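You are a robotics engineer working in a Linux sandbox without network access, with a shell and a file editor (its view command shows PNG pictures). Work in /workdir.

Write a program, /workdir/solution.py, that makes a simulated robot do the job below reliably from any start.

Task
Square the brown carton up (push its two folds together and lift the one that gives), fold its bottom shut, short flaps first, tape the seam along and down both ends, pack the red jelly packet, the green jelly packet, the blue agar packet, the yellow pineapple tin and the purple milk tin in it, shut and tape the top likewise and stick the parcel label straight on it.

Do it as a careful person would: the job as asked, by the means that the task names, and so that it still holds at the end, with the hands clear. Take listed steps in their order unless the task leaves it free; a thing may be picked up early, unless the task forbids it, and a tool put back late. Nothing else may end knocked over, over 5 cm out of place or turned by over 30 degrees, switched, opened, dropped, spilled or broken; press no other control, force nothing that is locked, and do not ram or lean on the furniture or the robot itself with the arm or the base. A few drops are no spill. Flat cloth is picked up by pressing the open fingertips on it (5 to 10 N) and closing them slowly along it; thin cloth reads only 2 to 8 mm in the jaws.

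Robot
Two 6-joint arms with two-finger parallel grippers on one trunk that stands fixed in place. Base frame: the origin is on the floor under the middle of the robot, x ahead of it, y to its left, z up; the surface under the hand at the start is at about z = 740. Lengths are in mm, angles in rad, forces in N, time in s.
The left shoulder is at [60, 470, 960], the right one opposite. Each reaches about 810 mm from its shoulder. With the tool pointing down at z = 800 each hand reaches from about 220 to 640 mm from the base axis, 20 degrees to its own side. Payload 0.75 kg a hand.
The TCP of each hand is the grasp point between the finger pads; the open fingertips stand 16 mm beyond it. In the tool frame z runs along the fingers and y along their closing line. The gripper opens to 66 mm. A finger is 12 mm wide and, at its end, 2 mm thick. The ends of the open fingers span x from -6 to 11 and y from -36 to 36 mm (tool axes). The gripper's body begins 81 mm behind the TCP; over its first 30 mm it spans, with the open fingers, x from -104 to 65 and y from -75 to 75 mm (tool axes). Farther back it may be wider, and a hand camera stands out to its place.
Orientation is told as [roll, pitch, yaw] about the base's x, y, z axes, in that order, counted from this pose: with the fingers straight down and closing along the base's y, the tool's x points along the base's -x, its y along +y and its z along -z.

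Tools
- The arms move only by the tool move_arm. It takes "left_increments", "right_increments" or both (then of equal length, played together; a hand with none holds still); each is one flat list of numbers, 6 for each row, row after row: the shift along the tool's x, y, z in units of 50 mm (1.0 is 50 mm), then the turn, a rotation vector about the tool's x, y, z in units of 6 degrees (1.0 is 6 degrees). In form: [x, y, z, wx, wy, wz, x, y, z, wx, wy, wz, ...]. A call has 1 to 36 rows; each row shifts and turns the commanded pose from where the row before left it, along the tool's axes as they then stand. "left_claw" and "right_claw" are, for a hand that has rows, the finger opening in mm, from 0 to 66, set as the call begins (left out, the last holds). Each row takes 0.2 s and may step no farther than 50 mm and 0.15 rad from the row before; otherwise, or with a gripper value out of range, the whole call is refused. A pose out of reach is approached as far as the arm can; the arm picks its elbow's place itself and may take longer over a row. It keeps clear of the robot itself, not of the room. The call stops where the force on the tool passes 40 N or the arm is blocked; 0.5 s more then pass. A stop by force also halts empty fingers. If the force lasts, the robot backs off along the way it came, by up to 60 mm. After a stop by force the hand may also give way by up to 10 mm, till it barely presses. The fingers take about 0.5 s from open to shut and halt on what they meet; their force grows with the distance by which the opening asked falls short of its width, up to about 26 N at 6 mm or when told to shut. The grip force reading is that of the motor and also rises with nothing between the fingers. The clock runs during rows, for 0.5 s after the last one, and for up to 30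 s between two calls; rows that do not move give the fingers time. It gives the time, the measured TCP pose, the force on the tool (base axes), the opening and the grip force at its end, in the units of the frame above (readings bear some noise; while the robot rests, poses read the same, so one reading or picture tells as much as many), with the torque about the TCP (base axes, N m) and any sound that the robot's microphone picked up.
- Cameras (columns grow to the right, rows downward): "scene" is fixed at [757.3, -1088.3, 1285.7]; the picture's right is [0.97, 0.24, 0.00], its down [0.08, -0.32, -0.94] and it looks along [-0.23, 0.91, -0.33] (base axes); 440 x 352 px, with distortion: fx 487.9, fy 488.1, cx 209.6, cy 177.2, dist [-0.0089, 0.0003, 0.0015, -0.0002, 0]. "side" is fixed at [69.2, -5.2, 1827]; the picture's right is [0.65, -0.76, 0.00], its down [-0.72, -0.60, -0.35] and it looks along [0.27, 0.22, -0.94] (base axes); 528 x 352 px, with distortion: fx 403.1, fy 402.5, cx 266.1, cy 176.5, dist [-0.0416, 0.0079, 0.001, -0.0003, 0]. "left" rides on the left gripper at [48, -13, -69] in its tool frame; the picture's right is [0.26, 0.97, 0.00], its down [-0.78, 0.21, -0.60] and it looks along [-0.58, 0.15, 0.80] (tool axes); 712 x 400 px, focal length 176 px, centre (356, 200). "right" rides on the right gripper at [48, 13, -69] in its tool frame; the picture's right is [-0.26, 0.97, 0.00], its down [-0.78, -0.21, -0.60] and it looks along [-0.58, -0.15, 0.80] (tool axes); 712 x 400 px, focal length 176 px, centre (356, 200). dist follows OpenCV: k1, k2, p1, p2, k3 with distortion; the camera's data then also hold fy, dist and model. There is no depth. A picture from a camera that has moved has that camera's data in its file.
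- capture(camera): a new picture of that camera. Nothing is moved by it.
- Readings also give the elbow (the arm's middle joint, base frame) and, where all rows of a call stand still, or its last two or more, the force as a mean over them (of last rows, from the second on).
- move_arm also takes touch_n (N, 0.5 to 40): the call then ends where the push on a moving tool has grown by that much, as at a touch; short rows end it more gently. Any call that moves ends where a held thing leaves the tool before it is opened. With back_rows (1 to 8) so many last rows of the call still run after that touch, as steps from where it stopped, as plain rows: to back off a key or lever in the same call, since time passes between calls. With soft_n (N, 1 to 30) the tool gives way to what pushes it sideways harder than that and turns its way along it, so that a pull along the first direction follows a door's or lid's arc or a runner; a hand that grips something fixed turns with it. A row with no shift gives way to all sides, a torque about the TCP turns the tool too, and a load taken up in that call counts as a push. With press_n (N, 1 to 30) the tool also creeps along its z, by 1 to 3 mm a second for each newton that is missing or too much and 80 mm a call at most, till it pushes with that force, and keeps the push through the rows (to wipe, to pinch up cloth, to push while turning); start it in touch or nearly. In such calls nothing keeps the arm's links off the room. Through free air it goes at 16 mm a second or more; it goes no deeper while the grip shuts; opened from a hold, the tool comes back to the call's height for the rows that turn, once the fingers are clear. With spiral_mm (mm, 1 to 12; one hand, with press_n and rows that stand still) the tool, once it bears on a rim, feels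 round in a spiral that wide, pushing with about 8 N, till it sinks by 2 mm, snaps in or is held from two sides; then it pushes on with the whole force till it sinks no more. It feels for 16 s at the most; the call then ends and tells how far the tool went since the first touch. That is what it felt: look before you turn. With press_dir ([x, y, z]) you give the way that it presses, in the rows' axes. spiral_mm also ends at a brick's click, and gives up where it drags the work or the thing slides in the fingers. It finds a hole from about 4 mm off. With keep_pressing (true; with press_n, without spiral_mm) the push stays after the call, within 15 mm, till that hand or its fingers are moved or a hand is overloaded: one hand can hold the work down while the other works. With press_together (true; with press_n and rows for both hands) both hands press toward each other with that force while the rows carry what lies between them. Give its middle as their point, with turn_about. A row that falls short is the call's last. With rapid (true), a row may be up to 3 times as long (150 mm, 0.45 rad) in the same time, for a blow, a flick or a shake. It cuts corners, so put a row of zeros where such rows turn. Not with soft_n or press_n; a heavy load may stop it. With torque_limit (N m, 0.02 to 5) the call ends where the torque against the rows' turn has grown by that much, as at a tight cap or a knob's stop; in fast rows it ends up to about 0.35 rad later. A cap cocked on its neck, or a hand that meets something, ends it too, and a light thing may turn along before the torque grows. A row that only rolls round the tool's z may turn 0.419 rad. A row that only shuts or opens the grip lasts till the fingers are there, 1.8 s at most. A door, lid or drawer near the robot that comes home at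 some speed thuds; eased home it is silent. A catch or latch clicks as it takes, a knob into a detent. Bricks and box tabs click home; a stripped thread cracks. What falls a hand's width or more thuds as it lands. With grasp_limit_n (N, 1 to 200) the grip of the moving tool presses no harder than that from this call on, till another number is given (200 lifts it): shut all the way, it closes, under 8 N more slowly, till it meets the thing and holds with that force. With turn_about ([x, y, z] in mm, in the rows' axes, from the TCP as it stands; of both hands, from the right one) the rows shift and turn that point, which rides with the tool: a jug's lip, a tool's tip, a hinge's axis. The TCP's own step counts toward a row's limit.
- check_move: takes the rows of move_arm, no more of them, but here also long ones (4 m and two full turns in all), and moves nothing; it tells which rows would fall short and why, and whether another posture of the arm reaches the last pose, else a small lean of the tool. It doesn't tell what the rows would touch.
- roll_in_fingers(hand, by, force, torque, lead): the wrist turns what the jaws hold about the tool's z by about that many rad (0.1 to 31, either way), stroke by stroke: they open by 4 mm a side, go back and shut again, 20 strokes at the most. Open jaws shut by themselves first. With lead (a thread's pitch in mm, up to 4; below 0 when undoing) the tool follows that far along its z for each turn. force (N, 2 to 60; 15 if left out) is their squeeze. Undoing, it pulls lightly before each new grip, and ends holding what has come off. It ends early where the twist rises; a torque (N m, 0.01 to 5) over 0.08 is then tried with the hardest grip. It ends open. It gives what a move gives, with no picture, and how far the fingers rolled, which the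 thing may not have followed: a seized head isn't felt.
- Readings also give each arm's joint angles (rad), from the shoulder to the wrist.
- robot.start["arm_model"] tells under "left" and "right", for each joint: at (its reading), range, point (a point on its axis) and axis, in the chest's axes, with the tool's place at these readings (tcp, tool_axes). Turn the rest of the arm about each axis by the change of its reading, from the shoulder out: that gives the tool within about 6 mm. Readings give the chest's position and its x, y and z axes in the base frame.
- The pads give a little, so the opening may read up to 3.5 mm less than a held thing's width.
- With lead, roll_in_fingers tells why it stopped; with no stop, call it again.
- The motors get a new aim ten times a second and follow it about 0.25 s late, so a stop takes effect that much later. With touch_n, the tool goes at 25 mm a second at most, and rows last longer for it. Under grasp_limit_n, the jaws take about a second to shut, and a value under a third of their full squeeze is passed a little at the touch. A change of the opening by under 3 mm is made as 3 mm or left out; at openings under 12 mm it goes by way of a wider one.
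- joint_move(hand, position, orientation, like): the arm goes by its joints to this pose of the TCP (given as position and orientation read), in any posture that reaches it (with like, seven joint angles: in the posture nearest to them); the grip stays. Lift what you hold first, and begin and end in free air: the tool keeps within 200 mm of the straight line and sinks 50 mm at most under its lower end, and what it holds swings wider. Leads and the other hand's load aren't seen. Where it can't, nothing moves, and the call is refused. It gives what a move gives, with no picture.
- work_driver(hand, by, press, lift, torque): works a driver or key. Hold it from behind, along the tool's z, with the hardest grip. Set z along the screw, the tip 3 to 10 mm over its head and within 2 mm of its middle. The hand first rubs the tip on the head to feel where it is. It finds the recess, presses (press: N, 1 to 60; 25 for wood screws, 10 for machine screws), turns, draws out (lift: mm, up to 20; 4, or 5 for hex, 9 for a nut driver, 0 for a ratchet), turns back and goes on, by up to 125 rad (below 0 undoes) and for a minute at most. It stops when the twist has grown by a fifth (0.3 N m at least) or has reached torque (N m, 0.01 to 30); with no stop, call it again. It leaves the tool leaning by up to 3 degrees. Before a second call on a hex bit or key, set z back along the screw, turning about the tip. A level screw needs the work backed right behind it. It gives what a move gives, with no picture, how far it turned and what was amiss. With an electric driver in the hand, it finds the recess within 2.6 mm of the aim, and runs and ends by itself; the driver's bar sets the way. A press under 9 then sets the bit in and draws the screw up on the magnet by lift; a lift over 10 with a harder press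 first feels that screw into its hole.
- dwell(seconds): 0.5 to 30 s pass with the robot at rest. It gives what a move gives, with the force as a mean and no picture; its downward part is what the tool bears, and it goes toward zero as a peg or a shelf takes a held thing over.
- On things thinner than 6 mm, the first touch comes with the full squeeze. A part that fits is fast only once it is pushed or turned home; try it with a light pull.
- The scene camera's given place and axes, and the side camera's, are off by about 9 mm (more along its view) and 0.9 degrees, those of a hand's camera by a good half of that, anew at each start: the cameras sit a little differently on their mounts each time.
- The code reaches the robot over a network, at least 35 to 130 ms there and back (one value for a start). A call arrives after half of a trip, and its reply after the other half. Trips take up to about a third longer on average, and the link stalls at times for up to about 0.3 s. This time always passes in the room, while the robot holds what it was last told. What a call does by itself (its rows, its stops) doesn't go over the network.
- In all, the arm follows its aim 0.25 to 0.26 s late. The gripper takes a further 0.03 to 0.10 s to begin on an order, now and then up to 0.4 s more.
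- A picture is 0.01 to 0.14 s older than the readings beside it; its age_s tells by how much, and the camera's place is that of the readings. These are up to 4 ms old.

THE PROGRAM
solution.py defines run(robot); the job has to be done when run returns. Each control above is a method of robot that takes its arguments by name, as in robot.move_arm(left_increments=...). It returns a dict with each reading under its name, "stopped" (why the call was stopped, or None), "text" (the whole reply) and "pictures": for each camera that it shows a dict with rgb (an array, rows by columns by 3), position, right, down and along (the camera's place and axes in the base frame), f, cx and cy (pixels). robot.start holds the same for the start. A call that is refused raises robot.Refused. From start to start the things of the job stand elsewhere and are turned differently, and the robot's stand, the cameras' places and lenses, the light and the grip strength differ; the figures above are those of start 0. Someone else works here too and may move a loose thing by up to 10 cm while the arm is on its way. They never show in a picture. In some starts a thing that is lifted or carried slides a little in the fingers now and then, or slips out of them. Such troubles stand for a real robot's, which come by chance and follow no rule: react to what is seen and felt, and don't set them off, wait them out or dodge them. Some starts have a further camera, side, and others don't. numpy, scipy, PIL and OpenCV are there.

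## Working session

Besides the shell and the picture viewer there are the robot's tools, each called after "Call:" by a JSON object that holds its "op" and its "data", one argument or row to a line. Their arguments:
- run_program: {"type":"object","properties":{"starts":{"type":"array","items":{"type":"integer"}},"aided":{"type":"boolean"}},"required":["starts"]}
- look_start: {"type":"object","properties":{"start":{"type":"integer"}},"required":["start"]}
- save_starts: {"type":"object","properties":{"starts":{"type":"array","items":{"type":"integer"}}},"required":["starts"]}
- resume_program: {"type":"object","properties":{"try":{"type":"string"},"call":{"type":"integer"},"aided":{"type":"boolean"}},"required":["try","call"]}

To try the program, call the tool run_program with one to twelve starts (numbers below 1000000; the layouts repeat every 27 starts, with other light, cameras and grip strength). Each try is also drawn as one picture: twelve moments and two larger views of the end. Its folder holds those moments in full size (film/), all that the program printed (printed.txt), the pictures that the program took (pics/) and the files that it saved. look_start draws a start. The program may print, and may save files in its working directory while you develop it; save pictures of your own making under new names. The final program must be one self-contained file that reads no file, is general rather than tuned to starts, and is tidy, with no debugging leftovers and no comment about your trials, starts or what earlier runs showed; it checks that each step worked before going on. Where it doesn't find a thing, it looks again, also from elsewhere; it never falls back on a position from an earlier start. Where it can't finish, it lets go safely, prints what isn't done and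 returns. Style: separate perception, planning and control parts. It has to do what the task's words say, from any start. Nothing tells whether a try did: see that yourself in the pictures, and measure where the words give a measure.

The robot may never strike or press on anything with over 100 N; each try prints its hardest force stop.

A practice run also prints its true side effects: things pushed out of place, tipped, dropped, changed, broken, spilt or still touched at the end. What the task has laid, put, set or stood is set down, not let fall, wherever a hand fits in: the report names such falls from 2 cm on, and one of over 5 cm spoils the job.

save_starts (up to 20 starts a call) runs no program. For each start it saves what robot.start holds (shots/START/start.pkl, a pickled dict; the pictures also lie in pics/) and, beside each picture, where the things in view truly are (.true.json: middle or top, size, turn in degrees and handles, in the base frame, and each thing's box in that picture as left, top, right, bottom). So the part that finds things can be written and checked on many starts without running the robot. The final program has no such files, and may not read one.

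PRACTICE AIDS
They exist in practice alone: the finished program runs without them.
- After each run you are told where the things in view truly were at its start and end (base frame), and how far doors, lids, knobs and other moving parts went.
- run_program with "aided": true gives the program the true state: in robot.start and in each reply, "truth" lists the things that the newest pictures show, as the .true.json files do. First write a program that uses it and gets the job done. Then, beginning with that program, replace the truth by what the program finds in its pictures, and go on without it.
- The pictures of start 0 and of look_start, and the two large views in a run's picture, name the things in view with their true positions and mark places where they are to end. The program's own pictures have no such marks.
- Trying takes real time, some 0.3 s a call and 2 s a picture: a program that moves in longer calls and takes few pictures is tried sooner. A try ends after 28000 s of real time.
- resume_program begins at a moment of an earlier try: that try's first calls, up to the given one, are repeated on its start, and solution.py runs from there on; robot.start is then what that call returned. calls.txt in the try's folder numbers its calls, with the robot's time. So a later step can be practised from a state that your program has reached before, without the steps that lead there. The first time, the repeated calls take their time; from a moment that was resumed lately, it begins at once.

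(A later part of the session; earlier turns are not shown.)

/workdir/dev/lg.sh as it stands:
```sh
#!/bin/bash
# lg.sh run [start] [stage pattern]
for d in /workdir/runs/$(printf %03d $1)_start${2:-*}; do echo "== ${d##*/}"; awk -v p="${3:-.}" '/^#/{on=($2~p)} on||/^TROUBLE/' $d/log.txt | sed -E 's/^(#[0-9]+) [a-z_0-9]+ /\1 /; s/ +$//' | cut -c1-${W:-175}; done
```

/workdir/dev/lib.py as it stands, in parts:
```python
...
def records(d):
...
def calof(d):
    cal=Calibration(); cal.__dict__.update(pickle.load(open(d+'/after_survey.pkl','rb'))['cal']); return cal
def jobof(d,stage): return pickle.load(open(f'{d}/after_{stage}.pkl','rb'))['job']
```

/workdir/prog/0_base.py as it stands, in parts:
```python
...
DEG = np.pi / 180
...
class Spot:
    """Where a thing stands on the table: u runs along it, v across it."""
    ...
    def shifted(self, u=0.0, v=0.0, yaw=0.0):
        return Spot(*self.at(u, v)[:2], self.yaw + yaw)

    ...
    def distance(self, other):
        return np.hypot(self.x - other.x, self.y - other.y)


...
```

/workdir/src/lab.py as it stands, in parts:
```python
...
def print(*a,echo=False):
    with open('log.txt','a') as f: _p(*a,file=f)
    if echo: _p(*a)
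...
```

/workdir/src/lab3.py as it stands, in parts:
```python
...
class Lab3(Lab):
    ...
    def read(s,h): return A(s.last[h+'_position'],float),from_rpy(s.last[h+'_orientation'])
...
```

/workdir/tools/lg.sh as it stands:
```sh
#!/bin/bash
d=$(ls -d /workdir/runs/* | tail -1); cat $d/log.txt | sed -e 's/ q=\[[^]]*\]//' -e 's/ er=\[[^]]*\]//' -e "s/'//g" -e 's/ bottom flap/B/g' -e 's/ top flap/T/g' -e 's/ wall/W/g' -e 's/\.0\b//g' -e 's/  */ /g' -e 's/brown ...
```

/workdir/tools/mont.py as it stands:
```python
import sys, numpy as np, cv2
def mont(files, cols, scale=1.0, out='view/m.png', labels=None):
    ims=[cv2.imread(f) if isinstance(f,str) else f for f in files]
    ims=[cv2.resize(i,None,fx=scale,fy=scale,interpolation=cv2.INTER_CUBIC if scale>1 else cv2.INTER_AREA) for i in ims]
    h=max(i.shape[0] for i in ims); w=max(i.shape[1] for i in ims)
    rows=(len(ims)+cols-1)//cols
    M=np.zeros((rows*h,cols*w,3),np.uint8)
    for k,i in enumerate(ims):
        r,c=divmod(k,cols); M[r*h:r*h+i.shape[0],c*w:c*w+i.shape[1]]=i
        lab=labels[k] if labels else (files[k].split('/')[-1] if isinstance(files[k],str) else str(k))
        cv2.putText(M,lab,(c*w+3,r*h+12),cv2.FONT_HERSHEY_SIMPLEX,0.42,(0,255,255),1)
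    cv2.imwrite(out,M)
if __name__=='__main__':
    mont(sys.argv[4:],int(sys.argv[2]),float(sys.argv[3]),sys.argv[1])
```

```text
truly, at the end (base frame, mm): brown carton middle [461.0, 76.0, 787.0], turned -50.0 degrees; red jelly packet middle [468.0, 3.0, 762.0], turned -48.0 degrees; brown carton inside top [402.0, 27.0, 748.0], turned -50.0 degrees; blue agar packet middle [339.0, 54.0, 759.0], turned -49.0 degrees; yellow pineapple tin middle [392.0, 101.0, 765.0], turned -45.0 degrees; purple milk tin middle [415.0, 41.0, 760.0], turned -72.0 degrees; parcel label middle [385.0, 5.0, 836.0], turned -139.0 degrees; red tape gun middle [434.0, -370.0, 769.0], turned 8.0 degrees; label feeder middle [594.0, 250.0, 777.0], turned -77.0 degrees; brown carton left top flap middle [361.0, 78.0, 829.0], turned to 90.0 degrees (shut 90.0, open 0.0); brown carton left wall middle [335.0, 106.0, 787.0], turned to 87.4 degrees (shut 90.0, open 0.0); brown carton front top flap middle [431.0, 51.0, 833.0], turned to 90.3 degrees (shut 90.0, open 0.0); brown carton right top flap middle [447.0, -30.0, 829.0], turned to 90.0 degrees (shut 90.0, open 0.0); brown carton right wall middle [473.0, -58.0, 787.0], turned to 87.4 degrees (shut 90.0, open 0.0); brown carton back top flap middle [377.0, -3.0, 833.0], turned to 90.3 degrees (shut 90.0, open 0.0); brown carton left bottom flap middle [361.0, 78.0, 745.0], turned to 89.7 degrees (shut 90.0, open 0.0)
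truly, parts that move: brown carton back bottom flap turns from 90 (shut) to 0 (open) degrees: 0 at the start, -1.5 to 90.5 on the way, 90 at the end; brown carton front bottom flap turns from 90 (shut) to 0 (open) degrees: 0 at the start, -1.4 to 90.5 on the way, 90.1 at the end; brown carton left bottom flap turns from 90 (shut) to 0 (open) degrees: 0 at the start, -1.5 to 172 on the way, 89.7 at the end; brown carton back wall turns from 90 (shut) to 0 (open) degrees: 178 at the start, 45 to 178 on the way, 92.6 at the end; brown carton left wall turns from 90 (shut) to 0 (open) degrees: 2 at the start, 2 to 135 on the way, 87.4 at the end; brown carton back top flap turns from 90 (shut) to 0 (open) degrees: 0 at the start, -79.2 to 90.3 on the way, 90.3 at the end; brown carton front top flap turns from 90 (shut) to 0 (open) degrees: 0 at the start, -70.3 to 90.5 on the way, 90.3 at the end; brown carton left top flap turns from 90 (shut) to 0 (open) degrees: 0 at the start, -72.4 to 114.3 on the way, 90 at the end
survey 36; park_gun 51; square 77; stand_up 123; fold_bottom 139; tape1 179; turn_box 201; fill 293; fold_top 312; tape2 361; return_gun 383; stick_label 408;

start 185: the program ran to its end; ended at 358 s after 162 calls; force stops 0; side effects: none; picture: runs/102_start185/film.png
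truly, at the start (base frame, mm): brown carton middle [428.0, 70.0, 742.0], turned -86.0 degrees; red jelly packet middle [303.0, 331.0, 755.0], turned -79.0 degrees; brown carton inside top [388.0, 67.0, 818.0], turned -86.0 degrees; green jelly packet middle [401.0, 318.0, 755.0], turned -86.0 degrees; blue agar packet middle [438.0, 423.0, 752.0], turned -76.0 degrees; yellow pineapple tin middle [339.0, 432.0, 758.0], turned -76.0 degrees; purple milk tin middle [405.0, -394.0, 757.0], turned -80.0 degrees; parcel label middle [567.0, 345.0, 815.0], turned -89.0 degrees; label feeder middle [593.0, 345.0, 777.0], turned -89.0 degrees; brown carton left wall middle [425.0, 100.0, 748.0], turned to 2.0 degrees (shut 90.0, open 0.0); brown carton left bottom flap middle [346.0, 94.0, 748.0], turned to 0.0 degrees (shut 90.0, open 0.0); brown carton left top flap middle [505.0, 105.0, 748.0], turned to 0.0 degrees (shut 90.0, open 0.0); brown carton front bottom flap middle [344.0, 64.0, 742.0], turned to 0.0 degrees (shut 90.0, open 0.0); brown carton front top flap middle [511.0, 76.0, 742.0], turned to 0.0 degrees (shut 90.0, open 0.0); red tape gun middle [471.0, -268.0, 769.0], turned 7.0 degrees
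truly, at the end (base frame, mm): brown carton middle [589.0, -291.0, 861.0], turned -39.0 degrees; red jelly packet middle [303.0, 331.0, 755.0], turned -79.0 degrees; brown carton inside top [638.0, -232.0, 901.0], turned -39.0 degrees; green jelly packet middle [401.0, 318.0, 755.0], turned -86.0 degrees; blue agar packet middle [438.0, 423.0, 752.0], turned -76.0 degrees; yellow pineapple tin middle [339.0, 432.0, 758.0], turned -76.0 degrees; purple milk tin middle [405.0, -394.0, 757.0], turned -80.0 degrees; parcel label middle [567.0, 345.0, 815.0], turned -89.0 degrees; brown carton left bottom flap middle [586.0, -192.0, 901.0], turned to 94.1 degrees (shut 90.0, open 0.0); brown carton left wall middle [558.0, -166.0, 861.0], turned to 87.4 degrees (shut 90.0, open 0.0); brown carton front bottom flap middle [608.0, -268.0, 930.0], turned to 53.0 degrees (shut 90.0, open 0.0); brown carton back bottom flap middle [672.0, -200.0, 930.0], turned to 53.3 degrees (shut 90.0, open 0.0); brown carton left top flap middle [558.0, -166.0, 782.0], turned to 0.0 degrees (shut 90.0, open 0.0); brown carton right bottom flap middle [694.0, -276.0, 900.0], turned to 95.1 degrees (shut 90.0, open 0.0); brown carton back wall middle [691.0, -177.0, 861.0], turned to 92.6 degrees (shut 90.0, open 0.0); brown carton front top flap middle [589.0, -291.0, 778.0], turned to 0.1 degrees (shut 90.0, open 0.0)
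truly, parts that move: brown carton left wall turns from 90 (shut) to 0 (open) degrees: 2 at the start, 2 to 135 on the way, 87.4 at the end; brown carton left bottom flap turns from 90 (shut) to 0 (open) degrees: 0 at the start, -0.5 to 172 on the way, 94.1 at the end; brown carton left top flap turns from 90 (shut) to 0 (open) degrees: 0 at the start, 0 to 0 on the way, 0 at the end; brown carton front bottom flap turns from 90 (shut) to 0 (open) degrees: 0 at the start, -1.4 to 90.4 on the way, 53 at the end; brown carton front top flap turns from 90 (shut) to 0 (open) degrees: 0 at the start, -0.2 to 0.3 on the way, 0.1 at the end; brown carton back wall turns from 90 (shut) to 0 (open) degrees: 178 at the start, 45 to 178 on the way, 92.6 at the end; brown carton back bottom flap turns from 90 (shut) to 0 (open) degrees: 0 at the start, -1.5 to 90.5 on the way, 53.3 at the end; brown carton back top flap turns from 90 (shut) to 0 (open) degrees: 0 at the start, 0 to 5.3 on the way, 0.8 at the end
survey 36; park_gun 51; square 77; stand_up 93; fold_bottom 109; TROUBLE tape1 Trouble('the box is not to be found')

start 186: the program ran to its end; ended at 925 s after 372 calls; force stops 0; side effects: none; picture: runs/102_start186/film.png
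truly, at the start (base frame, mm): red jelly packet middle [299.0, 365.0, 755.0], turned -86.0 degrees; brown carton inside top [413.0, 98.0, 818.0], turned -119.0 degrees; green jelly packet middle [410.0, 338.0, 755.0], turned -87.0 degrees; blue agar packet middle [414.0, 461.0, 752.0], turned -93.0 degrees; yellow pineapple tin middle [344.0, 492.0, 758.0], turned -87.0 degrees; purple milk tin middle [355.0, -337.0, 757.0], turned -88.0 degrees; parcel label middle [555.0, 366.0, 815.0], turned -66.0 degrees; brown carton back bottom flap middle [302.0, -12.0, 751.0], turned to 0.0 degrees (shut 90.0, open 0.0); brown carton right bottom flap middle [291.0, -41.0, 744.0], turned to -0.0 degrees (shut 90.0, open 0.0); brown carton back wall middle [376.0, -52.0, 751.0], turned to 178.0 degrees (shut 90.0, open 0.0); brown carton front bottom flap middle [374.0, 119.0, 742.0], turned to 0.0 degrees (shut 90.0, open 0.0); brown carton right wall middle [361.0, -79.0, 744.0], turned to 2.0 degrees (shut 90.0, open 0.0); brown carton left bottom flap middle [392.0, 144.0, 748.0], turned to 0.0 degrees (shut 90.0, open 0.0); brown carton left wall middle [462.0, 106.0, 748.0], turned to 2.0 degrees (shut 90.0, open 0.0); brown carton back top flap middle [449.0, -93.0, 751.0], turned to 0.0 degrees (shut 90.0, open 0.0); brown carton front top flap middle [521.0, 39.0, 742.0], turned to 0.0 degrees (shut 90.0, open 0.0)
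truly, at the end (base frame, mm): brown carton middle [464.0, 73.0, 787.0], turned -50.0 degrees; red jelly packet middle [476.0, 0.0, 762.0], turned -52.0 degrees; brown carton inside top [405.0, 24.0, 748.0], turned -50.0 degrees; green jelly packet middle [419.0, -47.0, 762.0], turned -50.0 degrees; blue agar packet middle [343.0, 53.0, 759.0], turned -49.0 degrees; yellow pineapple tin middle [392.0, 101.0, 765.0], turned -57.0 degrees; purple milk tin middle [416.0, 42.0, 762.0], turned -75.0 degrees; parcel label middle [385.0, 2.0, 835.0], turned -140.0 degrees; label feeder middle [579.0, 377.0, 777.0], turned -66.0 degrees; red tape gun middle [446.0, -216.0, 769.0], turned 10.0 degrees; brown carton left top flap middle [364.0, 75.0, 829.0], turned to 90.0 degrees (shut 90.0, open 0.0); brown carton left wall middle [339.0, 104.0, 787.0], turned to 87.4 degrees (shut 90.0, open 0.0); brown carton front top flap middle [435.0, 48.0, 833.0], turned to 90.3 degrees (shut 90.0, open 0.0); brown carton right top flap middle [450.0, -33.0, 829.0], turned to 90.0 degrees (shut 90.0, open 0.0); brown carton right wall middle [475.0, -61.0, 787.0], turned to 87.4 degrees (shut 90.0, open 0.0); brown carton back top flap middle [379.0, -6.0, 833.0], turned to 90.3 degrees (shut 90.0, open 0.0)
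truly, parts that move: brown carton back bottom flap turns from 90 (shut) to 0 (open) degrees: 0 at the start, -0.1 to 90.6 on the way, 90 at the end; brown carton right bottom flap turns from 90 (shut) to 0 (open) degrees: -0 at the start, -2.7 to 172 on the way, 89.7 at the end; brown carton back wall turns from 90 (shut) to 0 (open) degrees: 178 at the start, 45 to 178 on the way, 92.6 at the end; brown carton front bottom flap turns from 90 (shut) to 0 (open) degrees: 0 at the start, -0.2 to 90.6 on the way, 90 at the end; brown carton right wall turns from 90 (shut) to 0 (open) degrees: 2 at the start, 2 to 135 on the way, 87.4 at the end; brown carton left bottom flap turns from 90 (shut) to 0 (open) degrees: 0 at the start, -1.3 to 172 on the way, 89.7 at the end; brown carton left wall turns from 90 (shut) to 0 (open) degrees: 2 at the start, 2 to 135 on the way, 87.4 at the end; brown carton back top flap turns from 90 (shut) to 0 (open) degrees: 0 at the start, -79.5 to 90.3 on the way, 90.3 at the end
survey 36; park_gun 51; square 77; stand_up 93; fold_bottom 109; tape1 149; turn_box 171; fill 272; fold_top 291; tape2 331; return_gun 347; stick_label 372;

start 166: the program ran to its end; ended at 304 s after 152 calls; force stops 0; side effects: none; picture: runs/102_start166/film.png
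truly, at the start (base frame, mm): brown carton middle [482.0, -19.0, 742.0], turned -80.0 degrees; red jelly packet middle [306.0, 181.0, 755.0], turned -79.0 degrees; brown carton inside top [443.0, -26.0, 818.0], turned -80.0 degrees; green jelly packet middle [397.0, 225.0, 755.0], turned -103.0 degrees; blue agar packet middle [428.0, 332.0, 752.0], turned -68.0 degrees; yellow pineapple tin middle [312.0, 337.0, 758.0], turned -91.0 degrees; purple milk tin middle [370.0, -501.0, 757.0], turned -76.0 degrees; parcel label middle [577.0, 294.0, 815.0], turned -110.0 degrees; brown carton front bottom flap middle [399.0, -33.0, 742.0], turned to 0.0 degrees (shut 90.0, open 0.0); brown carton left bottom flap middle [398.0, -3.0, 748.0], turned to 0.0 degrees (shut 90.0, open 0.0); brown carton back bottom flap middle [424.0, -181.0, 751.0], turned to 0.0 degrees (shut 90.0, open 0.0); brown carton right bottom flap middle [433.0, -210.0, 744.0], turned to -0.0 degrees (shut 90.0, open 0.0); brown carton left wall middle [477.0, 11.0, 748.0], turned to 2.0 degrees (shut 90.0, open 0.0); brown carton back wall middle [507.0, -167.0, 751.0], turned to 178.0 degrees (shut 90.0, open 0.0); label feeder middle [602.0, 286.0, 777.0], turned -110.0 degrees; brown carton left top flap middle [556.0, 24.0, 748.0], turned to 0.0 degrees (shut 90.0, open 0.0)
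truly, at the end (base frame, mm): brown carton middle [391.0, -86.0, 861.0], turned -4.0 degrees; red jelly packet middle [306.0, 181.0, 755.0], turned -79.0 degrees; brown carton inside top [397.0, -10.0, 901.0], turned -4.0 degrees; green jelly packet middle [397.0, 225.0, 755.0], turned -103.0 degrees; blue agar packet middle [428.0, 332.0, 752.0], turned -68.0 degrees; yellow pineapple tin middle [312.0, 337.0, 758.0], turned -91.0 degrees; purple milk tin middle [370.0, -501.0, 757.0], turned -76.0 degrees; parcel label middle [577.0, 294.0, 815.0], turned -110.0 degrees; brown carton front bottom flap middle [392.0, -85.0, 945.0], turned to 1.4 degrees (shut 90.0, open 0.0); brown carton back bottom flap middle [409.0, 65.0, 945.0], turned to 1.4 degrees (shut 90.0, open 0.0); brown carton back wall middle [409.0, 66.0, 861.0], turned to 92.6 degrees (shut 90.0, open 0.0); brown carton left bottom flap middle [332.0, -7.0, 900.0], turned to 94.2 degrees (shut 90.0, open 0.0); brown carton right bottom flap middle [495.0, -17.0, 939.0], turned to 19.0 degrees (shut 90.0, open 0.0); brown carton left wall middle [294.0, -2.0, 861.0], turned to 87.4 degrees (shut 90.0, open 0.0); brown carton front top flap middle [391.0, -86.0, 778.0], turned to -0.0 degrees (shut 90.0, open 0.0); brown carton back top flap middle [409.0, 65.0, 778.0], turned to 1.2 degrees (shut 90.0, open 0.0)
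truly, parts that move: brown carton front bottom flap turns from 90 (shut) to 0 (open) degrees: 0 at the start, -1.5 to 3.7 on the way, 1.4 at the end; brown carton left bottom flap turns from 90 (shut) to 0 (open) degrees: 0 at the start, -0.7 to 172 on the way, 94.2 at the end; brown carton back bottom flap turns from 90 (shut) to 0 (open) degrees: 0 at the start, 0 to 2.3 on the way, 1.4 at the end; brown carton right bottom flap turns from 90 (shut) to 0 (open) degrees: -0 at the start, -0.8 to 43.2 on the way, 19 at the end; brown carton left wall turns from 90 (shut) to 0 (open) degrees: 2 at the start, 2 to 135 on the way, 87.4 at the end; brown carton back wall turns from 90 (shut) to 0 (open) degrees: 178 at the start, 45 to 178 on the way, 92.6 at the end; brown carton left top flap turns from 90 (shut) to 0 (open) degrees: 0 at the start, 0 to 0 on the way, 0 at the end; brown carton back top flap turns from 90 (shut) to 0 (open) degrees: 0 at the start, 0 to 1.6 on the way, 1.2 at the end
survey 36; park_gun 51; square 76; stand_up 92; TROUBLE fold_bottom Trouble('the long flaps do not fold')

start 172: the program ran to its end; ended at 861 s after 365 calls; force stops 0; side effects: none; picture: runs/102_start172/film.png
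truly, at the start (base frame, mm): brown carton middle [519.0, -29.0, 742.0], turned -87.0 degrees; red jelly packet middle [349.0, 211.0, 755.0], turned -87.0 degrees; brown carton inside top [479.0, -31.0, 818.0], turned -87.0 degrees; green jelly packet middle [462.0, 190.0, 755.0], turned -93.0 degrees; blue agar packet middle [470.0, 316.0, 752.0], turned -99.0 degrees; yellow pineapple tin middle [366.0, 337.0, 758.0], turned -106.0 degrees; purple milk tin middle [429.0, -482.0, 757.0], turned -90.0 degrees; parcel label middle [574.0, 285.0, 815.0], turned -112.0 degrees; brown carton back bottom flap middle [442.0, -183.0, 751.0], turned to 0.0 degrees (shut 90.0, open 0.0); brown carton front bottom flap middle [435.0, -33.0, 742.0], turned to 0.0 degrees (shut 90.0, open 0.0); brown carton left bottom flap middle [437.0, -3.0, 748.0], turned to 0.0 degrees (shut 90.0, open 0.0); brown carton back wall middle [526.0, -179.0, 751.0], turned to 178.0 degrees (shut 90.0, open 0.0); brown carton left wall middle [517.0, 1.0, 748.0], turned to 2.0 degrees (shut 90.0, open 0.0); brown carton left top flap middle [597.0, 5.0, 748.0], turned to 0.0 degrees (shut 90.0, open 0.0); brown carton back top flap middle [610.0, -175.0, 751.0], turned to 0.0 degrees (shut 90.0, open 0.0); brown carton front top flap middle [602.0, -25.0, 742.0], turned to 0.0 degrees (shut 90.0, open 0.0)
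truly, at the end (base frame, mm): brown carton middle [455.0, 64.0, 787.0], turned -53.0 degrees; brown carton inside top [394.0, 18.0, 748.0], turned -53.0 degrees; green jelly packet middle [403.0, -56.0, 762.0], turned -55.0 degrees; blue agar packet middle [330.0, 47.0, 759.0], turned -53.0 degrees; yellow pineapple tin middle [384.0, 91.0, 765.0], turned -77.0 degrees; purple milk tin middle [410.0, 34.0, 760.0], turned -112.0 degrees; parcel label middle [372.0, -4.0, 835.0], turned -143.0 degrees; red tape gun middle [493.0, -368.0, 769.0], turned 10.0 degrees; label feeder middle [598.0, 275.0, 777.0], turned -112.0 degrees; brown carton left top flap middle [356.0, 71.0, 829.0], turned to 90.0 degrees (shut 90.0, open 0.0); brown carton left wall middle [332.0, 100.0, 787.0], turned to 87.4 degrees (shut 90.0, open 0.0); brown carton front top flap middle [425.0, 41.0, 833.0], turned to 90.3 degrees (shut 90.0, open 0.0); brown carton right top flap middle [437.0, -40.0, 829.0], turned to 90.0 degrees (shut 90.0, open 0.0); brown carton right wall middle [461.0, -70.0, 787.0], turned to 87.4 degrees (shut 90.0, open 0.0); brown carton back top flap middle [368.0, -11.0, 833.0], turned to 90.3 degrees (shut 90.0, open 0.0); brown carton left bottom flap middle [356.0, 71.0, 745.0], turned to 89.7 degrees (shut 90.0, open 0.0)
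truly, parts that move: brown carton back bottom flap turns from 90 (shut) to 0 (open) degrees: 0 at the start, -1.4 to 90.5 on the way, 90 at the end; brown carton front bottom flap turns from 90 (shut) to 0 (open) degrees: 0 at the start, -1.4 to 90.6 on the way, 90.1 at the end; brown carton left bottom flap turns from 90 (shut) to 0 (open) degrees: 0 at the start, -1.5 to 172 on the way, 89.7 at the end; brown carton back wall turns from 90 (shut) to 0 (open) degrees: 178 at the start, 45 to 178 on the way, 92.6 at the end; brown carton left wall turns from 90 (shut) to 0 (open) degrees: 2 at the start, 2 to 135 on the way, 87.4 at the end; brown carton left top flap turns from 90 (shut) to 0 (open) degrees: 0 at the start, -74.2 to 116 on the way, 90 at the end; brown carton back top flap turns from 90 (shut) to 0 (open) degrees: 0 at the start, -77.1 to 90.3 on the way, 90.3 at the end; brown carton front top flap turns from 90 (shut) to 0 (open) degrees: 0 at the start, -75.3 to 90.4 on the way, 90.3 at the end
survey 36; park_gun 51; square 77; stand_up 93; fold_bottom 109; tape1 149; turn_box 171; fill 265; fold_top 284; tape2 324; return_gun 340; stick_label 365;

start 187: the program ran to its end; ended at 927 s after 396 calls; force stops 0; side effects: none; picture: runs/102_start187/film.png
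truly, at the start (base frame, mm): red jelly packet middle [308.0, 233.0, 755.0], turned -90.0 degrees; brown carton inside top [434.0, -43.0, 818.0], turned -86.0 degrees; green jelly packet middle [408.0, 226.0, 755.0], turned -99.0 degrees; blue agar packet middle [388.0, 338.0, 752.0], turned -81.0 degrees; yellow pineapple tin middle [314.0, 324.0, 758.0], turned -75.0 degrees; purple milk tin middle [371.0, -487.0, 757.0], turned -74.0 degrees; parcel label middle [558.0, 215.0, 815.0], turned -97.0 degrees; brown carton front bottom flap middle [390.0, -46.0, 742.0], turned to 0.0 degrees (shut 90.0, open 0.0); brown carton left bottom flap middle [392.0, -16.0, 748.0], turned to 0.0 degrees (shut 90.0, open 0.0); brown carton back bottom flap middle [401.0, -196.0, 751.0], turned to 0.0 degrees (shut 90.0, open 0.0); brown carton left wall middle [471.0, -10.0, 748.0], turned to 2.0 degrees (shut 90.0, open 0.0); brown carton right bottom flap middle [407.0, -226.0, 744.0], turned to -0.0 degrees (shut 90.0, open 0.0); brown carton back wall middle [484.0, -190.0, 751.0], turned to 178.0 degrees (shut 90.0, open 0.0); brown carton left top flap middle [551.0, -4.0, 748.0], turned to 0.0 degrees (shut 90.0, open 0.0); brown carton front top flap middle [557.0, -34.0, 742.0], turned to 0.0 degrees (shut 90.0, open 0.0); brown carton back top flap middle [568.0, -184.0, 751.0], turned to 0.0 degrees (shut 90.0, open 0.0)
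truly, at the end (base frame, mm): brown carton middle [455.0, 65.0, 787.0], turned -51.0 degrees; red jelly packet middle [467.0, -9.0, 762.0], turned -51.0 degrees; brown carton inside top [395.0, 17.0, 748.0], turned -51.0 degrees; green jelly packet middle [408.0, -53.0, 762.0], turned -53.0 degrees; blue agar packet middle [335.0, 45.0, 759.0], turned -50.0 degrees; yellow pineapple tin middle [387.0, 92.0, 765.0], turned -48.0 degrees; purple milk tin middle [407.0, 32.0, 762.0], turned -62.0 degrees; parcel label middle [378.0, -1.0, 835.0], turned -141.0 degrees; red tape gun middle [441.0, -369.0, 769.0], turned 10.0 degrees; label feeder middle [584.0, 212.0, 777.0], turned -97.0 degrees; brown carton left top flap middle [355.0, 69.0, 829.0], turned to 90.0 degrees (shut 90.0, open 0.0); brown carton left wall middle [330.0, 97.0, 787.0], turned to 87.4 degrees (shut 90.0, open 0.0); brown carton front top flap middle [425.0, 41.0, 833.0], turned to 90.3 degrees (shut 90.0, open 0.0); brown carton right top flap middle [440.0, -40.0, 829.0], turned to 90.0 degrees (shut 90.0, open 0.0); brown carton right wall middle [465.0, -69.0, 787.0], turned to 87.4 degrees (shut 90.0, open 0.0); brown carton back top flap middle [370.0, -12.0, 833.0], turned to 90.3 degrees (shut 90.0, open 0.0)
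truly, parts that move: brown carton front bottom flap turns from 90 (shut) to 0 (open) degrees: 0 at the start, -1.4 to 90.5 on the way, 90.1 at the end; brown carton left bottom flap turns from 90 (shut) to 0 (open) degrees: 0 at the start, -2.1 to 172 on the way, 89.7 at the end; brown carton back bottom flap turns from 90 (shut) to 0 (open) degrees: 0 at the start, -1.4 to 90.5 on the way, 90 at the end; brown carton left wall turns from 90 (shut) to 0 (open) degrees: 2 at the start, 2 to 135 on the way, 87.4 at the end; brown carton right bottom flap turns from 90 (shut) to 0 (open) degrees: -0 at the start, -0.7 to 172 on the way, 89.7 at the end; brown carton back wall turns from 90 (shut) to 0 (open) degrees: 178 at the start, 45 to 178 on the way, 92.6 at the end; brown carton left top flap turns from 90 (shut) to 0 (open) degrees: 0 at the start, -71.5 to 115.9 on the way, 90 at the end; brown carton front top flap turns from 90 (shut) to 0 (open) degrees: 0 at the start, -71.7 to 90.5 on the way, 90.3 at the end
survey 36; park_gun 51; square 76; stand_up 92; fold_bottom 108; tape1 179; turn_box 201; fill 296; fold_top 315; tape2 355; return_gun 371; stick_label 396;

start 181: the program ran to its end; ended at 883 s after 350 calls; force stops 0; side effects: none; picture: runs/102_start181/film.png
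truly, at the start (base frame, mm): brown carton middle [451.0, 77.0, 742.0], turned -104.0 degrees; red jelly packet middle [333.0, 326.0, 755.0], turned -85.0 degrees; brown carton inside top [412.0, 86.0, 818.0], turned -104.0 degrees; green jelly packet middle [413.0, 301.0, 755.0], turned -93.0 degrees; blue agar packet middle [392.0, 436.0, 752.0], turned -84.0 degrees; yellow pineapple tin middle [299.0, 446.0, 758.0], turned -85.0 degrees; purple milk tin middle [395.0, -381.0, 757.0], turned -87.0 degrees; parcel label middle [514.0, 364.0, 815.0], turned -79.0 degrees; brown carton back bottom flap middle [334.0, -49.0, 751.0], turned to 0.0 degrees (shut 90.0, open 0.0); brown carton right bottom flap middle [330.0, -79.0, 744.0], turned to -0.0 degrees (shut 90.0, open 0.0); label feeder middle [539.0, 369.0, 777.0], turned -79.0 degrees; brown carton back wall middle [415.0, -69.0, 751.0], turned to 178.0 degrees (shut 90.0, open 0.0); brown carton front bottom flap middle [369.0, 96.0, 742.0], turned to 0.0 degrees (shut 90.0, open 0.0); brown carton left bottom flap middle [380.0, 125.0, 748.0], turned to 0.0 degrees (shut 90.0, open 0.0); brown carton left wall middle [458.0, 106.0, 748.0], turned to 2.0 degrees (shut 90.0, open 0.0); brown carton back top flap middle [497.0, -89.0, 751.0], turned to 0.0 degrees (shut 90.0, open 0.0)
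truly, at the end (base frame, mm): brown carton middle [460.0, 75.0, 787.0], turned -49.0 degrees; red jelly packet middle [472.0, 2.0, 762.0], turned -48.0 degrees; brown carton inside top [402.0, 25.0, 748.0], turned -49.0 degrees; green jelly packet middle [422.0, -48.0, 762.0], turned 135.0 degrees; blue agar packet middle [338.0, 50.0, 759.0], turned -49.0 degrees; yellow pineapple tin middle [388.0, 99.0, 765.0], turned -54.0 degrees; purple milk tin middle [412.0, 38.0, 760.0], turned -76.0 degrees; parcel label middle [386.0, 4.0, 835.0], turned -139.0 degrees; label feeder middle [539.0, 369.0, 777.0], turned -79.0 degrees; red tape gun middle [447.0, -268.0, 769.0], turned 10.0 degrees; brown carton left top flap middle [360.0, 75.0, 829.0], turned to 90.0 degrees (shut 90.0, open 0.0); brown carton left wall middle [334.0, 102.0, 787.0], turned to 87.4 degrees (shut 90.0, open 0.0); brown carton front top flap middle [431.0, 50.0, 833.0], turned to 90.3 degrees (shut 90.0, open 0.0); brown carton right top flap middle [448.0, -31.0, 829.0], turned to 90.0 degrees (shut 90.0, open 0.0); brown carton right wall middle [475.0, -58.0, 787.0], turned to 87.4 degrees (shut 90.0, open 0.0); brown carton back top flap middle [378.0, -6.0, 833.0], turned to 90.3 degrees (shut 90.0, open 0.0)
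truly, parts that move: brown carton back bottom flap turns from 90 (shut) to 0 (open) degrees: 0 at the start, 0 to 90.4 on the way, 90 at the end; brown carton right bottom flap turns from 90 (shut) to 0 (open) degrees: -0 at the start, -1.4 to 172 on the way, 89.7 at the end; brown carton back wall turns from 90 (shut) to 0 (open) degrees: 178 at the start, 45 to 178 on the way, 92.6 at the end; brown carton front bottom flap turns from 90 (shut) to 0 (open) degrees: 0 at the start, -1.4 to 90.4 on the way, 90.1 at the end; brown carton left bottom flap turns from 90 (shut) to 0 (open) degrees: 0 at the start, -1.8 to 172 on the way, 89.7 at the end; brown carton left wall turns from 90 (shut) to 0 (open) degrees: 2 at the start, 2 to 135 on the way, 87.4 at the end; brown carton back top flap turns from 90 (shut) to 0 (open) degrees: 0 at the start, -80.1 to 90.3 on the way, 90.3 at the end; brown carton left top flap turns from 90 (shut) to 0 (open) degrees: 0 at the start, -72.4 to 111.5 on the way, 90 at the end
survey 36; park_gun 51; square 77; stand_up 93; fold_bottom 109; tape1 149; turn_box 171; fill 250; fold_top 269; tape2 309; return_gun 325; stick_label 350;
```

```bash
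cd /workdir; grep -H -E "STOP|LETGO|CHECK|TROUBLE" runs/102_*/log.txt | sed -E 's/runs.102_start//; s/.log.txt//' | cut -c1-230; dev/lg.sh 102 185 tape1 | head -40; dev/lg.sh 102 166 "fold_bottom" | head -24
```

```text
166:#103 fold_bottom l [477 47 964] e[68 66 41] F[0 1 -3] g4/0 | r [381 -105 957] e[-7 -28 33] F[4 3 -1] g5/0  STOP stopped in row 14 (left hand): the arm was blocked (hand on something outside); the commanded pose is now the 
166:   LETGO Stopped('stopped in row 14 (left hand): the arm was blocked (hand on something outside); the command
166:#120 fold_bottom l [479 77 927] e[50 64 4] F[2 0 -2] g5/0 | r [453 -103 929] e[32 -53 6] F[7 3 -2] g5/0  STOP stopped in row 18 (left hand): the arm was blocked (hand on something outside); the commanded pose is now the 
166:   LETGO Stopped('stopped in row 18 (left hand): the arm was blocked (hand on something outside); the command
166:#137 fold_bottom l [478 76 918] e[51 60 -5] F[1 -1 -3] g4/0 | r [462 -104 918] e[39 -56 -5] F[1 1 -2] g4/0  STOP stopped in row 20 (left hand): the arm was blocked (hand on something outside); the commanded pose is now the 
166:   LETGO Stopped('stopped in row 20 (left hand): the arm was blocked (hand on something outside); the command
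166:TROUBLE fold_bottom Trouble('the long flaps do not fold')
172:#186 fill l [361 244 842] e[ 1 1 -113] F[-3 1 0] g32/0  STOP stopped in row 4 (left hand): the held thing left the tool; the commanded pose is now the measured one
172:   LETGO Stopped('stopped in row 4 (left hand): the held thing left the tool; the commanded pose is now the m
172:   CHECK shows_in_box False
179:#117 tape1 r [522 -434 790] e[4 1 17] F[4 0 -5] g51/0  STOP stopped in row 5 (right hand): the force on the tool passed its limit at 40 N (the readings are from after the
179:   LETGO Stopped('stopped in row 5 (right hand): the force on the tool passed its limit at 40 N (the readings
179:   CHECK ends_are_taped False
179:   CHECK ends_are_taped False
179:   LETGO Mishap('the fingers do not hold the green jelly packet')
179:   CHECK shows_in_box False
180:#207 fill l [477 419 799] e[14 4 26] F[-1 -1 3] g61/0  STOP stopped in row 7 (left hand): the force on the tool passed its limit at 40 N (the readings are from after the 
180:   LETGO Stopped('stopped in row 7 (left hand): the force on the tool passed its limit at 40 N (the readings 
180:   CHECK shows_in_box False
184:#81 stand_up l [368 -3 818] e[1 1 -1] F[-1 0 1] g3/14 | r [367 -215 818] e[2 2 -1] F[0 0 1] g3/12  STOP stopped in row 1 (right hand): the held thing left the tool; the commanded pose is now the measured one
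184:   LETGO Stopped('stopped in row 1 (right hand): the held thing left the tool; the commanded pose is now the 
184:#258 fill l [309 342 878] e[ 0 2 -77] F[-2 0 0] g24/0  STOP stopped in row 5 (left hand): the held thing left the tool; the commanded pose is now the measured one
184:   LETGO Stopped('stopped in row 5 (left hand): the held thing left the tool; the commanded pose is now the m
184:   CHECK shows_in_box False
184:#344 tape2 r [517 -630 867] e[-28 -1 94] F[-4 2 -1] g22/0  STOP stopped in row 10 (right hand): the held thing left the tool; the commanded pose is now the measured one
184:   LETGO Stopped('stopped in row 10 (right hand): the held thing left the tool; the commanded pose is now the
185:TROUBLE tape1 Trouble('the box is not to be found')
186:   LETGO Mishap('the fingers do not hold the green jelly packet')
186:   CHECK shows_in_box False
187:   CHECK fit_to_tape False
187:   LETGO Mishap('the gun lies badly in the fingers')
187:   CHECK seam_is_taped False
187:   CHECK ends_are_taped False
187:   LETGO Mishap('the fingers do not hold the yellow pineapple tin')
187:   CHECK shows_in_box False
== 102_start185
#110 r [559 -529 857] e[-1 -4 -2] F[2 0 3] g66/0
   fit gun None
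   fit gun [ 463 -526    0] m0.93 n56 s0.7
#112 r [523 -529 818] e[0 -3 0] F[11 -1 -3] g52/0
#113 r [522 -530 772] e[-1 -4 -1] F[3 0 4] g52/0
#114 r [521 -529 770] e[-2 -3 -3] F[1 1 4] g22/10
#115 r [453 -528 913] e[-1 -2 -3] F[9 -1 -4] g22/11
#116 r [453 -529 914] e[-1 -3 -2] F[7 0 -4] g22/32
#117 r [389 -529 947] e[-2 -2 -4] F[7 -2 -3] g22/32
#118 r [398 -243 1017] e[0 -1 2] F[-8 0 -5] g22/32
#119 l [359 -25 1076] e[-1 -2 2] F[-5 6 0] g66/0
   fit gun [53 46 42] m0.87 n91 s0.8
#121 l [366 120 1072] e[1 2 -2] F[5 -5 1] g66/0
   fit card [404   1 -47  88  52  86  51  82] m0.97 n192 s0.7
#123 l [420 -14 1005] e[-2 1 -2] F[-5 7 0] g66/0
#124 l [431 -9 926] e[1 0 3] F[-8 5 20] g66/0
#125 r [288 124 1060] e[2 -2 3] F[-3 -14 -8] g22/32
#126 r [313 109 1056] e[22 -11 1] F[-6 -8 -6] g24/33
#127 r [328 77 1136] e[-6 3 -2] F[4 14 0] g22/32 rip
#128 r [323 76 1111] e[-12 2 -18] F[-1 3 -2] g22/32
#129 r [338 62 1093] e[-15 8 -35] F[2 18 -2] g23/34
#130 l [481 97 1009] e[1 1 1] F[11 -5 0] g66/0
#132 r [559 -173 1073] e[ 6 -13 -16] F[-11 -2 -5] g22/32
#133 l [376 37 934] e[-2 0 -1] F[0 -1 4] g66/0
#134 l [365 47 886] e[-12 10 -36] F[1 0 4] g66/0
#136 r [589 -185 968] e[-19 34 10] F[-1 -2 8] g22/32
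#137 r [533 -135 1036] e[-14 17 -5] F[9 3 -7] g22/32
#138 r [489 -238 1150] e[1 -2 -4] F[10 2 -1] g22/32
#139 l [378 37 979] e[1 0 -1] F[0 -1 -5] g66/0
#140 r [417 -528 959] e[4 -3 8] F[2 0 9] g22/32
#141 r [544 -528 774] e[-1 -3 1] F[-10 1 4] g22/13
#142 r [546 -528 773] e[1 -3 0] F[-7 1 3] g55/0
#143 r [545 -528 834] e[0 -3 1] F[1 0 -5] g55/0
#144 l [368 118 1026] e[1 0 -1] F[2 -2 -4] g66/0 | r [365 -117 1025] e[-2 -1 -2] F[7 6 1] g66/0
   fit taped card None
   fit taped card None
#147 l [378 87 1106] e[1 1 -1] F[-6 6 -4] g66/0 | r [376 -88 1106] e[-1 -3 0] F[-6 -6 -5] g66/0
   fit taped card None
   fit taped card None
== 102_start166
#93 l [301 117 1009] e[0 1 -1] F[-3 7 -3] g66/0 | r [514 -114 1011] e[2 -1 1] F[-10 -8 -4] g66/0
#94 l [352 90 897] e[5 3 3] F[ 8 -10 3] g66/1 | r [516 -79 930] e[29 -14 37] F[10 1 28] g65/0
#95 l [348 89 898] e[0 2 4] F[-2 4 0] g6/14 | r [494 -56 931] e[8 9 38] F[1 1 26] g0/0
#96 l [347 89 898] e[0 2 4] F[0 1 0] g50/0 | r [507 -71 931] e[21 -6 37] F[6 1 26] g49/0
#97 l [324 91 1015] e[-1 1 1] F[0 -1 -3] g50/0 | r [491 -86 1014] e[3 1 -1] F[12 10 2] g50/0
#98 l [367 116 1104] e[1 0 1] F[7 -6 4] g66/0 | r [368 -118 1101] e[1 0 -1] F[7 7 4] g66/0
   fit card None
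   fit card [398 -48 -30  88   0  89  -1  80] m0.78 n291 s0.5
#101 l [431 61 1019] e[1 1 0] F[-7 5 -2] g4/0 | r [368 -157 1019] e[1 0 0] F[8 4 0] g5/0
#102 l [447 51 976] e[0 1 1] F[-7 5 0] g4/0 | r [350 -147 975] e[1 -1 -1] F[-1 -1 2] g5/0
#103 l [477 47 964] e[68 66 41] F[0 1 -3] g4/0 | r [381 -105 957] e[-7 -28 33] F[4 3 -1] g5/0  STOP stopped in row 14 (left hand): the arm was blocked (hand on something outsi
   LETGO Stopped('stopped in row 14 (left hand): the arm was blocked (hand on something outside); the command
#104 l [496 67 965] e[19 20 0] F[10 1 1] g65/0 | r [384 -111 954] e[3 -6 -2] F[1 -2 -1] g66/0
#105 l [468 80 1001] e[-3 -2 1] F[9 -7 -1] g66/0
#107 r [380 -142 1000] e[-1 -2 0] F[0 1 -4] g66/0
#109 l [360 68 1071] e[-1 0 1] F[-5 5 -3] g66/0 | r [361 -165 1071] e[0 0 0] F[-5 -4 -2] g66/0
   fit card None
   fit card None
#112 l [372 37 1150] e[1 0 -1] F[-7 8 -8] g66/0 | r [371 -134 1151] e[1 0 1] F[-5 -5 -5] g66/0
   fit card None
   fit card None
#115 l [334 151 1075] e[0 1 -1] F[6 -5 3] g66/0 | r [333 -246 1075] e[-1 1 -1] F[6 4 4] g66/0
   fit card None
```

```bash
cd /workdir && dev/lg.sh 102 166 "stand_up" | tail -16; dev/lg.sh 102 167 "stand_up" | tail -12;  dev/lg.sh 102 167 "fold_bottom" | head -10; dev/lg.sh 102 167 tape1 | sed -n 11,32p; grep -h "DONE stand_up" runs/102*/log.txt; cat > /tmp/h.py <<'E'
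exec(open('/workdir/dev/lib.py').read())
for d in sorted(glob.glob('/workdir/runs/102_*')+glob.glob('/workdir/runs/097_*')):
    rs=[r for r in records(d) if r['tag']=='stand_up' and 'brown carton' in r['seen']]
    t=rs[-1]['seen']['brown carton']; S=Spot(*t['centre'][:2],t['yaw']); b=jobof(d,'stand_up')['box'][1][0][1]
    c=min((S.shifted(v=k*76.5) for k in (1,-1)),key=lambda s:s.distance(Spot(*b)))
    print(d[-12:],'true',np.round(astuple(c)),'seen-true',np.round(np.array(b)-astuple(c)),np.round(calof(d).values['right'][:6]/DEG,1))
E
python3 /tmp/h.py
```

```text
#78 l [345 -5 827] e[0 0 -2] F[-1 8 3] g40/0 | r [345 -220 828] e[2 -1 -1] F[-1 -4 4] g40/0
#79 l [368 -5 818] e[1 0 -1] F[-2 7 4] g40/0 | r [367 -219 817] e[1 0 -2] F[-4 -4 3] g40/0
#80 l [370 -6 817] e[3 0 -1] F[-1 4 2] g3/14 | r [368 -217 817] e[2 2 -2] F[-1 -2 3] g3/14
#81 l [391 106 970] e[-2 -1 -1] F[-11 8 -4] g3/14 | r [392 -106 969] e[-1 1 -2] F[-10 -8 -4] g3/14
#82 l [392 107 963] e[-1 0 2] F[11 -9 8] g3/14 | r [394 -106 962] e[1 0 1] F[8 8 8] g3/13
#83 l [392 106 963] e[-1 -1 2] F[-4 3 -1] g20/0 | r [395 -108 962] e[2 -1 1] F[3 2 2] g20/0
#84 l [392 108 963] e[-1 1 0] F[6 -9 0] g20/0 | r [394 -108 962] e[1 -1 -1] F[7 9 0] g20/0
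#85 l [391 108 963] e[-2 1 0] F[4 -5 0] g3/14 | r [393 -107 962] e[0 0 -1] F[3 4 0] g3/14
#86 l [334 80 971] e[0 1 -2] F[-4 10 -2] g3/14 | r [475 -79 972] e[-1 1 -1] F[-7 -8 -2] g3/14
#87 l [334 79 963] e[1 -1 2] F[3 -8 12] g3/14 | r [477 -79 962] e[1 0 1] F[3 2 6] g3/14
#88 l [333 80 959] e[-1 0 -2] F[1 -1 3] g30/0 | r [477 -79 959] e[0 0 -2] F[2 2 4] g30/0
#89 l [332 80 1007] e[-2 0 -1] F[1 -1 -3] g30/0 | r [477 -80 1008] e[1 -1 0] F[0 0 -4] g30/0
#90 l [366 116 1102] e[-1 -1 -1] F[8 -7 4] g66/0 | r [368 -117 1102] e[1 0 -1] F[8 7 4] g66/0
   fit card [404  -1 -47  90   1   0   1   0] m0.82 n315 s0.5
DONE stand_up 92 [348.0, -51.0, 861.0] y-46 t90 sh 89 b:1,0,0,-1 t:0,-0,0,0
TROUBLE fold_bottom Trouble('the long flaps do not fold')
#82 l [393 105 968] e[0 -2 -3] F[-11 8 -4] g3/14 | r [392 -108 968] e[-1 -1 -3] F[-11 -9 -3] g3/14
#83 l [393 106 963] e[0 -1 2] F[11 -10 8] g3/14 | r [392 -107 965] e[-1 0 4] F[10 9 10] g3/13
#84 l [394 108 962] e[1 1 1] F[-9 8 -3] g20/0 | r [392 -107 965] e[-1 0 4] F[-6 -4 -2] g20/0
#85 l [393 106 963] e[0 -1 0] F[5 -9 0] g20/0 | r [391 -107 963] e[-2 0 0] F[6 9 0] g20/0
#86 l [390 105 963] e[-3 -2 0] F[1 -2 0] g3/14 | r [390 -107 962] e[-3 0 -1] F[6 9 -1] g3/14
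#87 l [333 79 972] e[-1 0 -1] F[-4 9 -2] g3/13 | r [475 -80 974] e[-1 -1 1] F[-7 -6 -2] g3/13
#88 l [333 79 962] e[-1 0 1] F[1 -3 6] g3/14 | r [475 -80 962] e[-2 -1 1] F[1 2 5] g3/14
#89 l [332 80 959] e[-2 0 -2] F[0 0 1] g30/0 | r [475 -80 962] e[-1 -1 1] F[3 2 1] g30/0
#90 l [332 78 1008] e[-2 -1 0] F[0 -1 -3] g30/0 | r [477 -80 1010] e[0 -1 2] F[2 2 -3] g30/0
#91 l [367 117 1102] e[0 0 -1] F[4 -4 2] g66/0 | r [366 -118 1101] e[-1 -1 -1] F[5 6 3] g66/0
   fit card [402  -1 -48  90   1   0   1   0] m0.94 n390 s0.5
DONE stand_up 93 [346.0, -49.0, 861.0] y-48 t90 sh 90 b:1,-0,0,-0 t:?,-0,0,0
== 102_start167
#94 l [301 118 1010] e[1 1 0] F[-2 4 -1] g66/0 | r [509 -117 1011] e[0 -2 2] F[-8 -5 -2] g66/0
#95 l [347 87 897] e[2 0 4] F[ 6 -10 2] g66/1 | r [485 -68 897] e[2 -2 3] F[2 2 7] g66/0
#96 l [346 88 898] e[0 1 4] F[1 -3 0] g6/13 | r [484 -69 891] e[0 -3 -3] F[-4 -4 2] g7/12
#97 l [347 89 898] e[1 2 5] F[1 -4 0] g50/1 | r [483 -68 890] e[-1 -2 -3] F[-5 -2 -1] g50/1
#98 l [324 92 1015] e[0 2 0] F[2 -1 -4] g50/0 | r [484 -91 1014] e[-1 -3 -1] F[9 7 0] g50/0
#99 l [365 116 1101] e[1 0 -2] F[5 -6 3] g66/0 | r [363 -118 1102] e[-1 0 -1] F[6 5 2] g66/0
   fit card [403   0 -48  88  -1  98   0  96] m0.88 n403 s0.5
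#102 l [466 97 1021] e[2 4 2] F[-8 4 -1] g4/0 | r [340 -96 1020] e[-3 -2 0] F[0 0 3] g6/0
#103 l [478 79 976] e[1 1 1] F[-7 5 0] g4/0 | r [327 -80 976] e[-1 -2 0] F[1 0 4] g6/0
#118 r [398 -244 1018] e[0 -2 3] F[-6 -1 -6] g22/32
#119 l [358 -21 1074] e[-1 2 0] F[-5 6 0] g66/0
   fit gun [50 49 39] m0.88 n91 s0.9
#121 l [365 118 1071] e[-1 1 -3] F[6 -6 3] g66/0
   fit card [404  -3 -48  87  52  89  53  85] m0.96 n223 s0.8
#123 l [420 -18 1004] e[-1 0 -3] F[-7 10 -3] g66/0
#124 l [429 -12 923] e[0 1 1] F[-6 4 19] g66/0
#125 r [292 127 1059] e[0 -3 1] F[-3 -13 -8] g22/32
#126 r [314 114 1055] e[17 -10 -1] F[-7 -3 -6] g24/33
#127 r [341 75 1136] e[1 -1 -2] F[7 16 0] g22/33 rip
#128 r [341 72 1132] e[0 -4 3] F[3 8 12] g22/33 rip
#129 r [360 51 1131] e[1 -6 2] F[1 8 13] g22/33 rip
#130 l [481 91 1010] e[1 0 1] F[12 -6 0] g66/0
#132 r [559 -171 1082] e[ 4 -10 -8] F[-8 0 0] g23/33 rip
#133 l [379 34 934] e[2 0 -1] F[2 0 3] g66/0
#134 l [379 34 925] e[2 0 2] F[4 -1 28] g66/0
#136 r [607 -221 956] e[-3 0 -2] F[4 -6 1] g22/33 rip
#137 r [547 -153 1044] e[-1 1 3] F[14 0 -3] g22/32
#138 r [488 -237 1152] e[0 -1 -2] F[9 2 -2] g22/33 snap
#139 l [376 33 981] e[-1 -1 0] F[1 -2 -4] g66/0
#140 r [411 -572 953] e[-2 -1 2] F[0 0 0] g22/32
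#141 r [543 -574 775] e[-2 -3 2] F[-9 1 3] g22/13
DONE stand_up 92 [348.0, -51.0, 861.0] y-46 t90 sh 89 b:1,0,0,-1 t:0,-0,0,0
DONE stand_up 93 [346.0, -49.0, 861.0] y-48 t90 sh 90 b:1,-0,0,-0 t:?,-0,0,0
DONE stand_up 92 [346.0, -51.0, 861.0] y-47 t90 sh 89 b:1,-0,0,0 t:0,-0,0,0
DONE stand_up 93 [345.0, -56.0, 861.0] y-49 t90 sh 90 b:1,-1,0,-1 t:0,-0,0,0
DONE stand_up 92 [342.0, -50.0, 861.0] y-47 t90 sh 89 b:1,-0,0,-0 t:0,-0,0,0
DONE stand_up 97 [351.0, -54.0, 861.0] y-50 t90 sh 92 b:1,0,0,0 t:0,-0,0,0
DONE stand_up 96 [346.0, -55.0, 861.0] y-49 t90 sh 91 b:1,-0,0,-1 t:0,-0,0,0
DONE stand_up 93 [348.0, -49.0, 861.0] y-47 t90 sh 89 b:1,-1,0,0 t:0,0,0,0
DONE stand_up 123 [349.0, -50.0, 861.0] y-48 t90 sh 90 b:1,-0,0,-0 t:0,-0,0,0
DONE stand_up 93 [347.0, -56.0, 861.0] y-48 t90 sh 89 b:1,-0,0,-0 t:0,-0,0,0
DONE stand_up 93 [351.0, -52.0, 861.0] y-48 t90 sh 90 b:1,0,0,-0 t:0,1,-0,0
DONE stand_up 92 [346.0, -56.0, 861.0] y-46 t90 sh 87 b:1,0,0,0 t:0,-0,0,0
097_start135 true [402.   2. -46.] seen-true [ 1. -4. -1.] [-0.3 -0.   0.2 -0.5  0.9 -2. ]
097_start136 true [398.   0. -48.] seen-true [4. 0. 0.] [-0.2 -0.1  0.2  0.3 -1.1 -1.3]
097_start137 true [401.  -4. -48.] seen-true [2. 1. 0.] [-0.6  0.1 -0.2  2.5  0.   1.3]
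097_start138 true [392.  -5. -48.] seen-true [ 8.  3. -0.] [ 0.7 -0.1  0.2 -0.9 -3.7  1.6]
097_start141 true [402.   0. -47.] seen-true [3. 3. 0.] [-0.9  0.1 -0.2  3.3 -0.8  1.7]
097_start143 true [407.  -5. -50.] seen-true [-5.  2. -0.] [-0.3  0.1 -0.   1.2  0.9 -2.1]
097_start145 true [403.  -7. -48.] seen-true [2. 5. 1.] [-0.5  0.3 -0.5  3.5 -1.1 -0.9]
097_start146 true [407.  -2. -47.] seen-true [-2.  1. -0.] [ 0.1  0.   0.   0.1  0.8 -3.6]
097_start147 true [412. -11. -49.] seen-true [-11.   8.   1.] [ 1.3 -0.2  0.5 -0.6  0.   0.1]
097_start148 true [405.  -3. -49.] seen-true [-3.  4.  1.] [ 0.1  0.3 -0.4  1.3 -0.3  3.6]
097_start156 true [409.  -2. -49.] seen-true [-6.  3.  0.] [ 0.5  0.   0.2  0.1 -0.2  4.8]
097_start161 true [397.   1. -47.] seen-true [ 6.  0. -0.] [ 1.6  0.6 -0.8 -3.6 -1.9 -0.7]
102_start166 true [403.   2. -46.] seen-true [ 1. -3. -1.] [-0.3 -0.  -0.  -0.   0.6 -2.5]
102_start167 true [403.   2. -48.] seen-true [-1. -3. -0.] [ 0.3  0.1 -0.  -1.2  0.2  0.4]
102_start169 true [402.   1. -47.] seen-true [3. 1. 0.] [ 0.4 -0.1  0.3 -0.3 -1.5 -1.7]
102_start172 true [403.  -6. -49.] seen-true [2. 5. 1.] [-0.5  0.2 -0.5  3.5 -1.1 -1.1]
102_start178 true [398.   2. -47.] seen-true [ 6. -2. -1.] [-1.7 -0.2  0.2  3.4 -0.3  2.3]
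102_start179 true [410.  -5. -50.] seen-true [-7.  4.  1.] [-0.2  0.1 -0.1  1.2  1.3 -0.9]
102_start180 true [404.  -5. -49.] seen-true [-0.  5.  0.] [-0.3 -0.  -0.   2.  -0.9  3. ]
102_start181 true [404.   3. -47.] seen-true [-3. -4. -0.] [ 0.  -0.2  0.3 -1.2  1.2  2.4]
102_start184 true [406.   1. -48.] seen-true [-3. -2. -0.] [-1.  -0.4  0.8  2.3 -0.1 -1.6]
102_start185 true [404.  -5. -48.] seen-true [-2.  3.  0.] [ 0.7 -0.1  0.4 -0.5 -1.4  2.1]
102_start186 true [408.  -1. -48.] seen-true [-4.  1. -0.] [ 0.9  0.3 -0.3 -1.3 -0.  -0.4]
102_start187 true [401.  -3. -46.] seen-true [0. 1. 0.] [ 0.2  0.3 -0.3  0.9 -0.   2.6]
```

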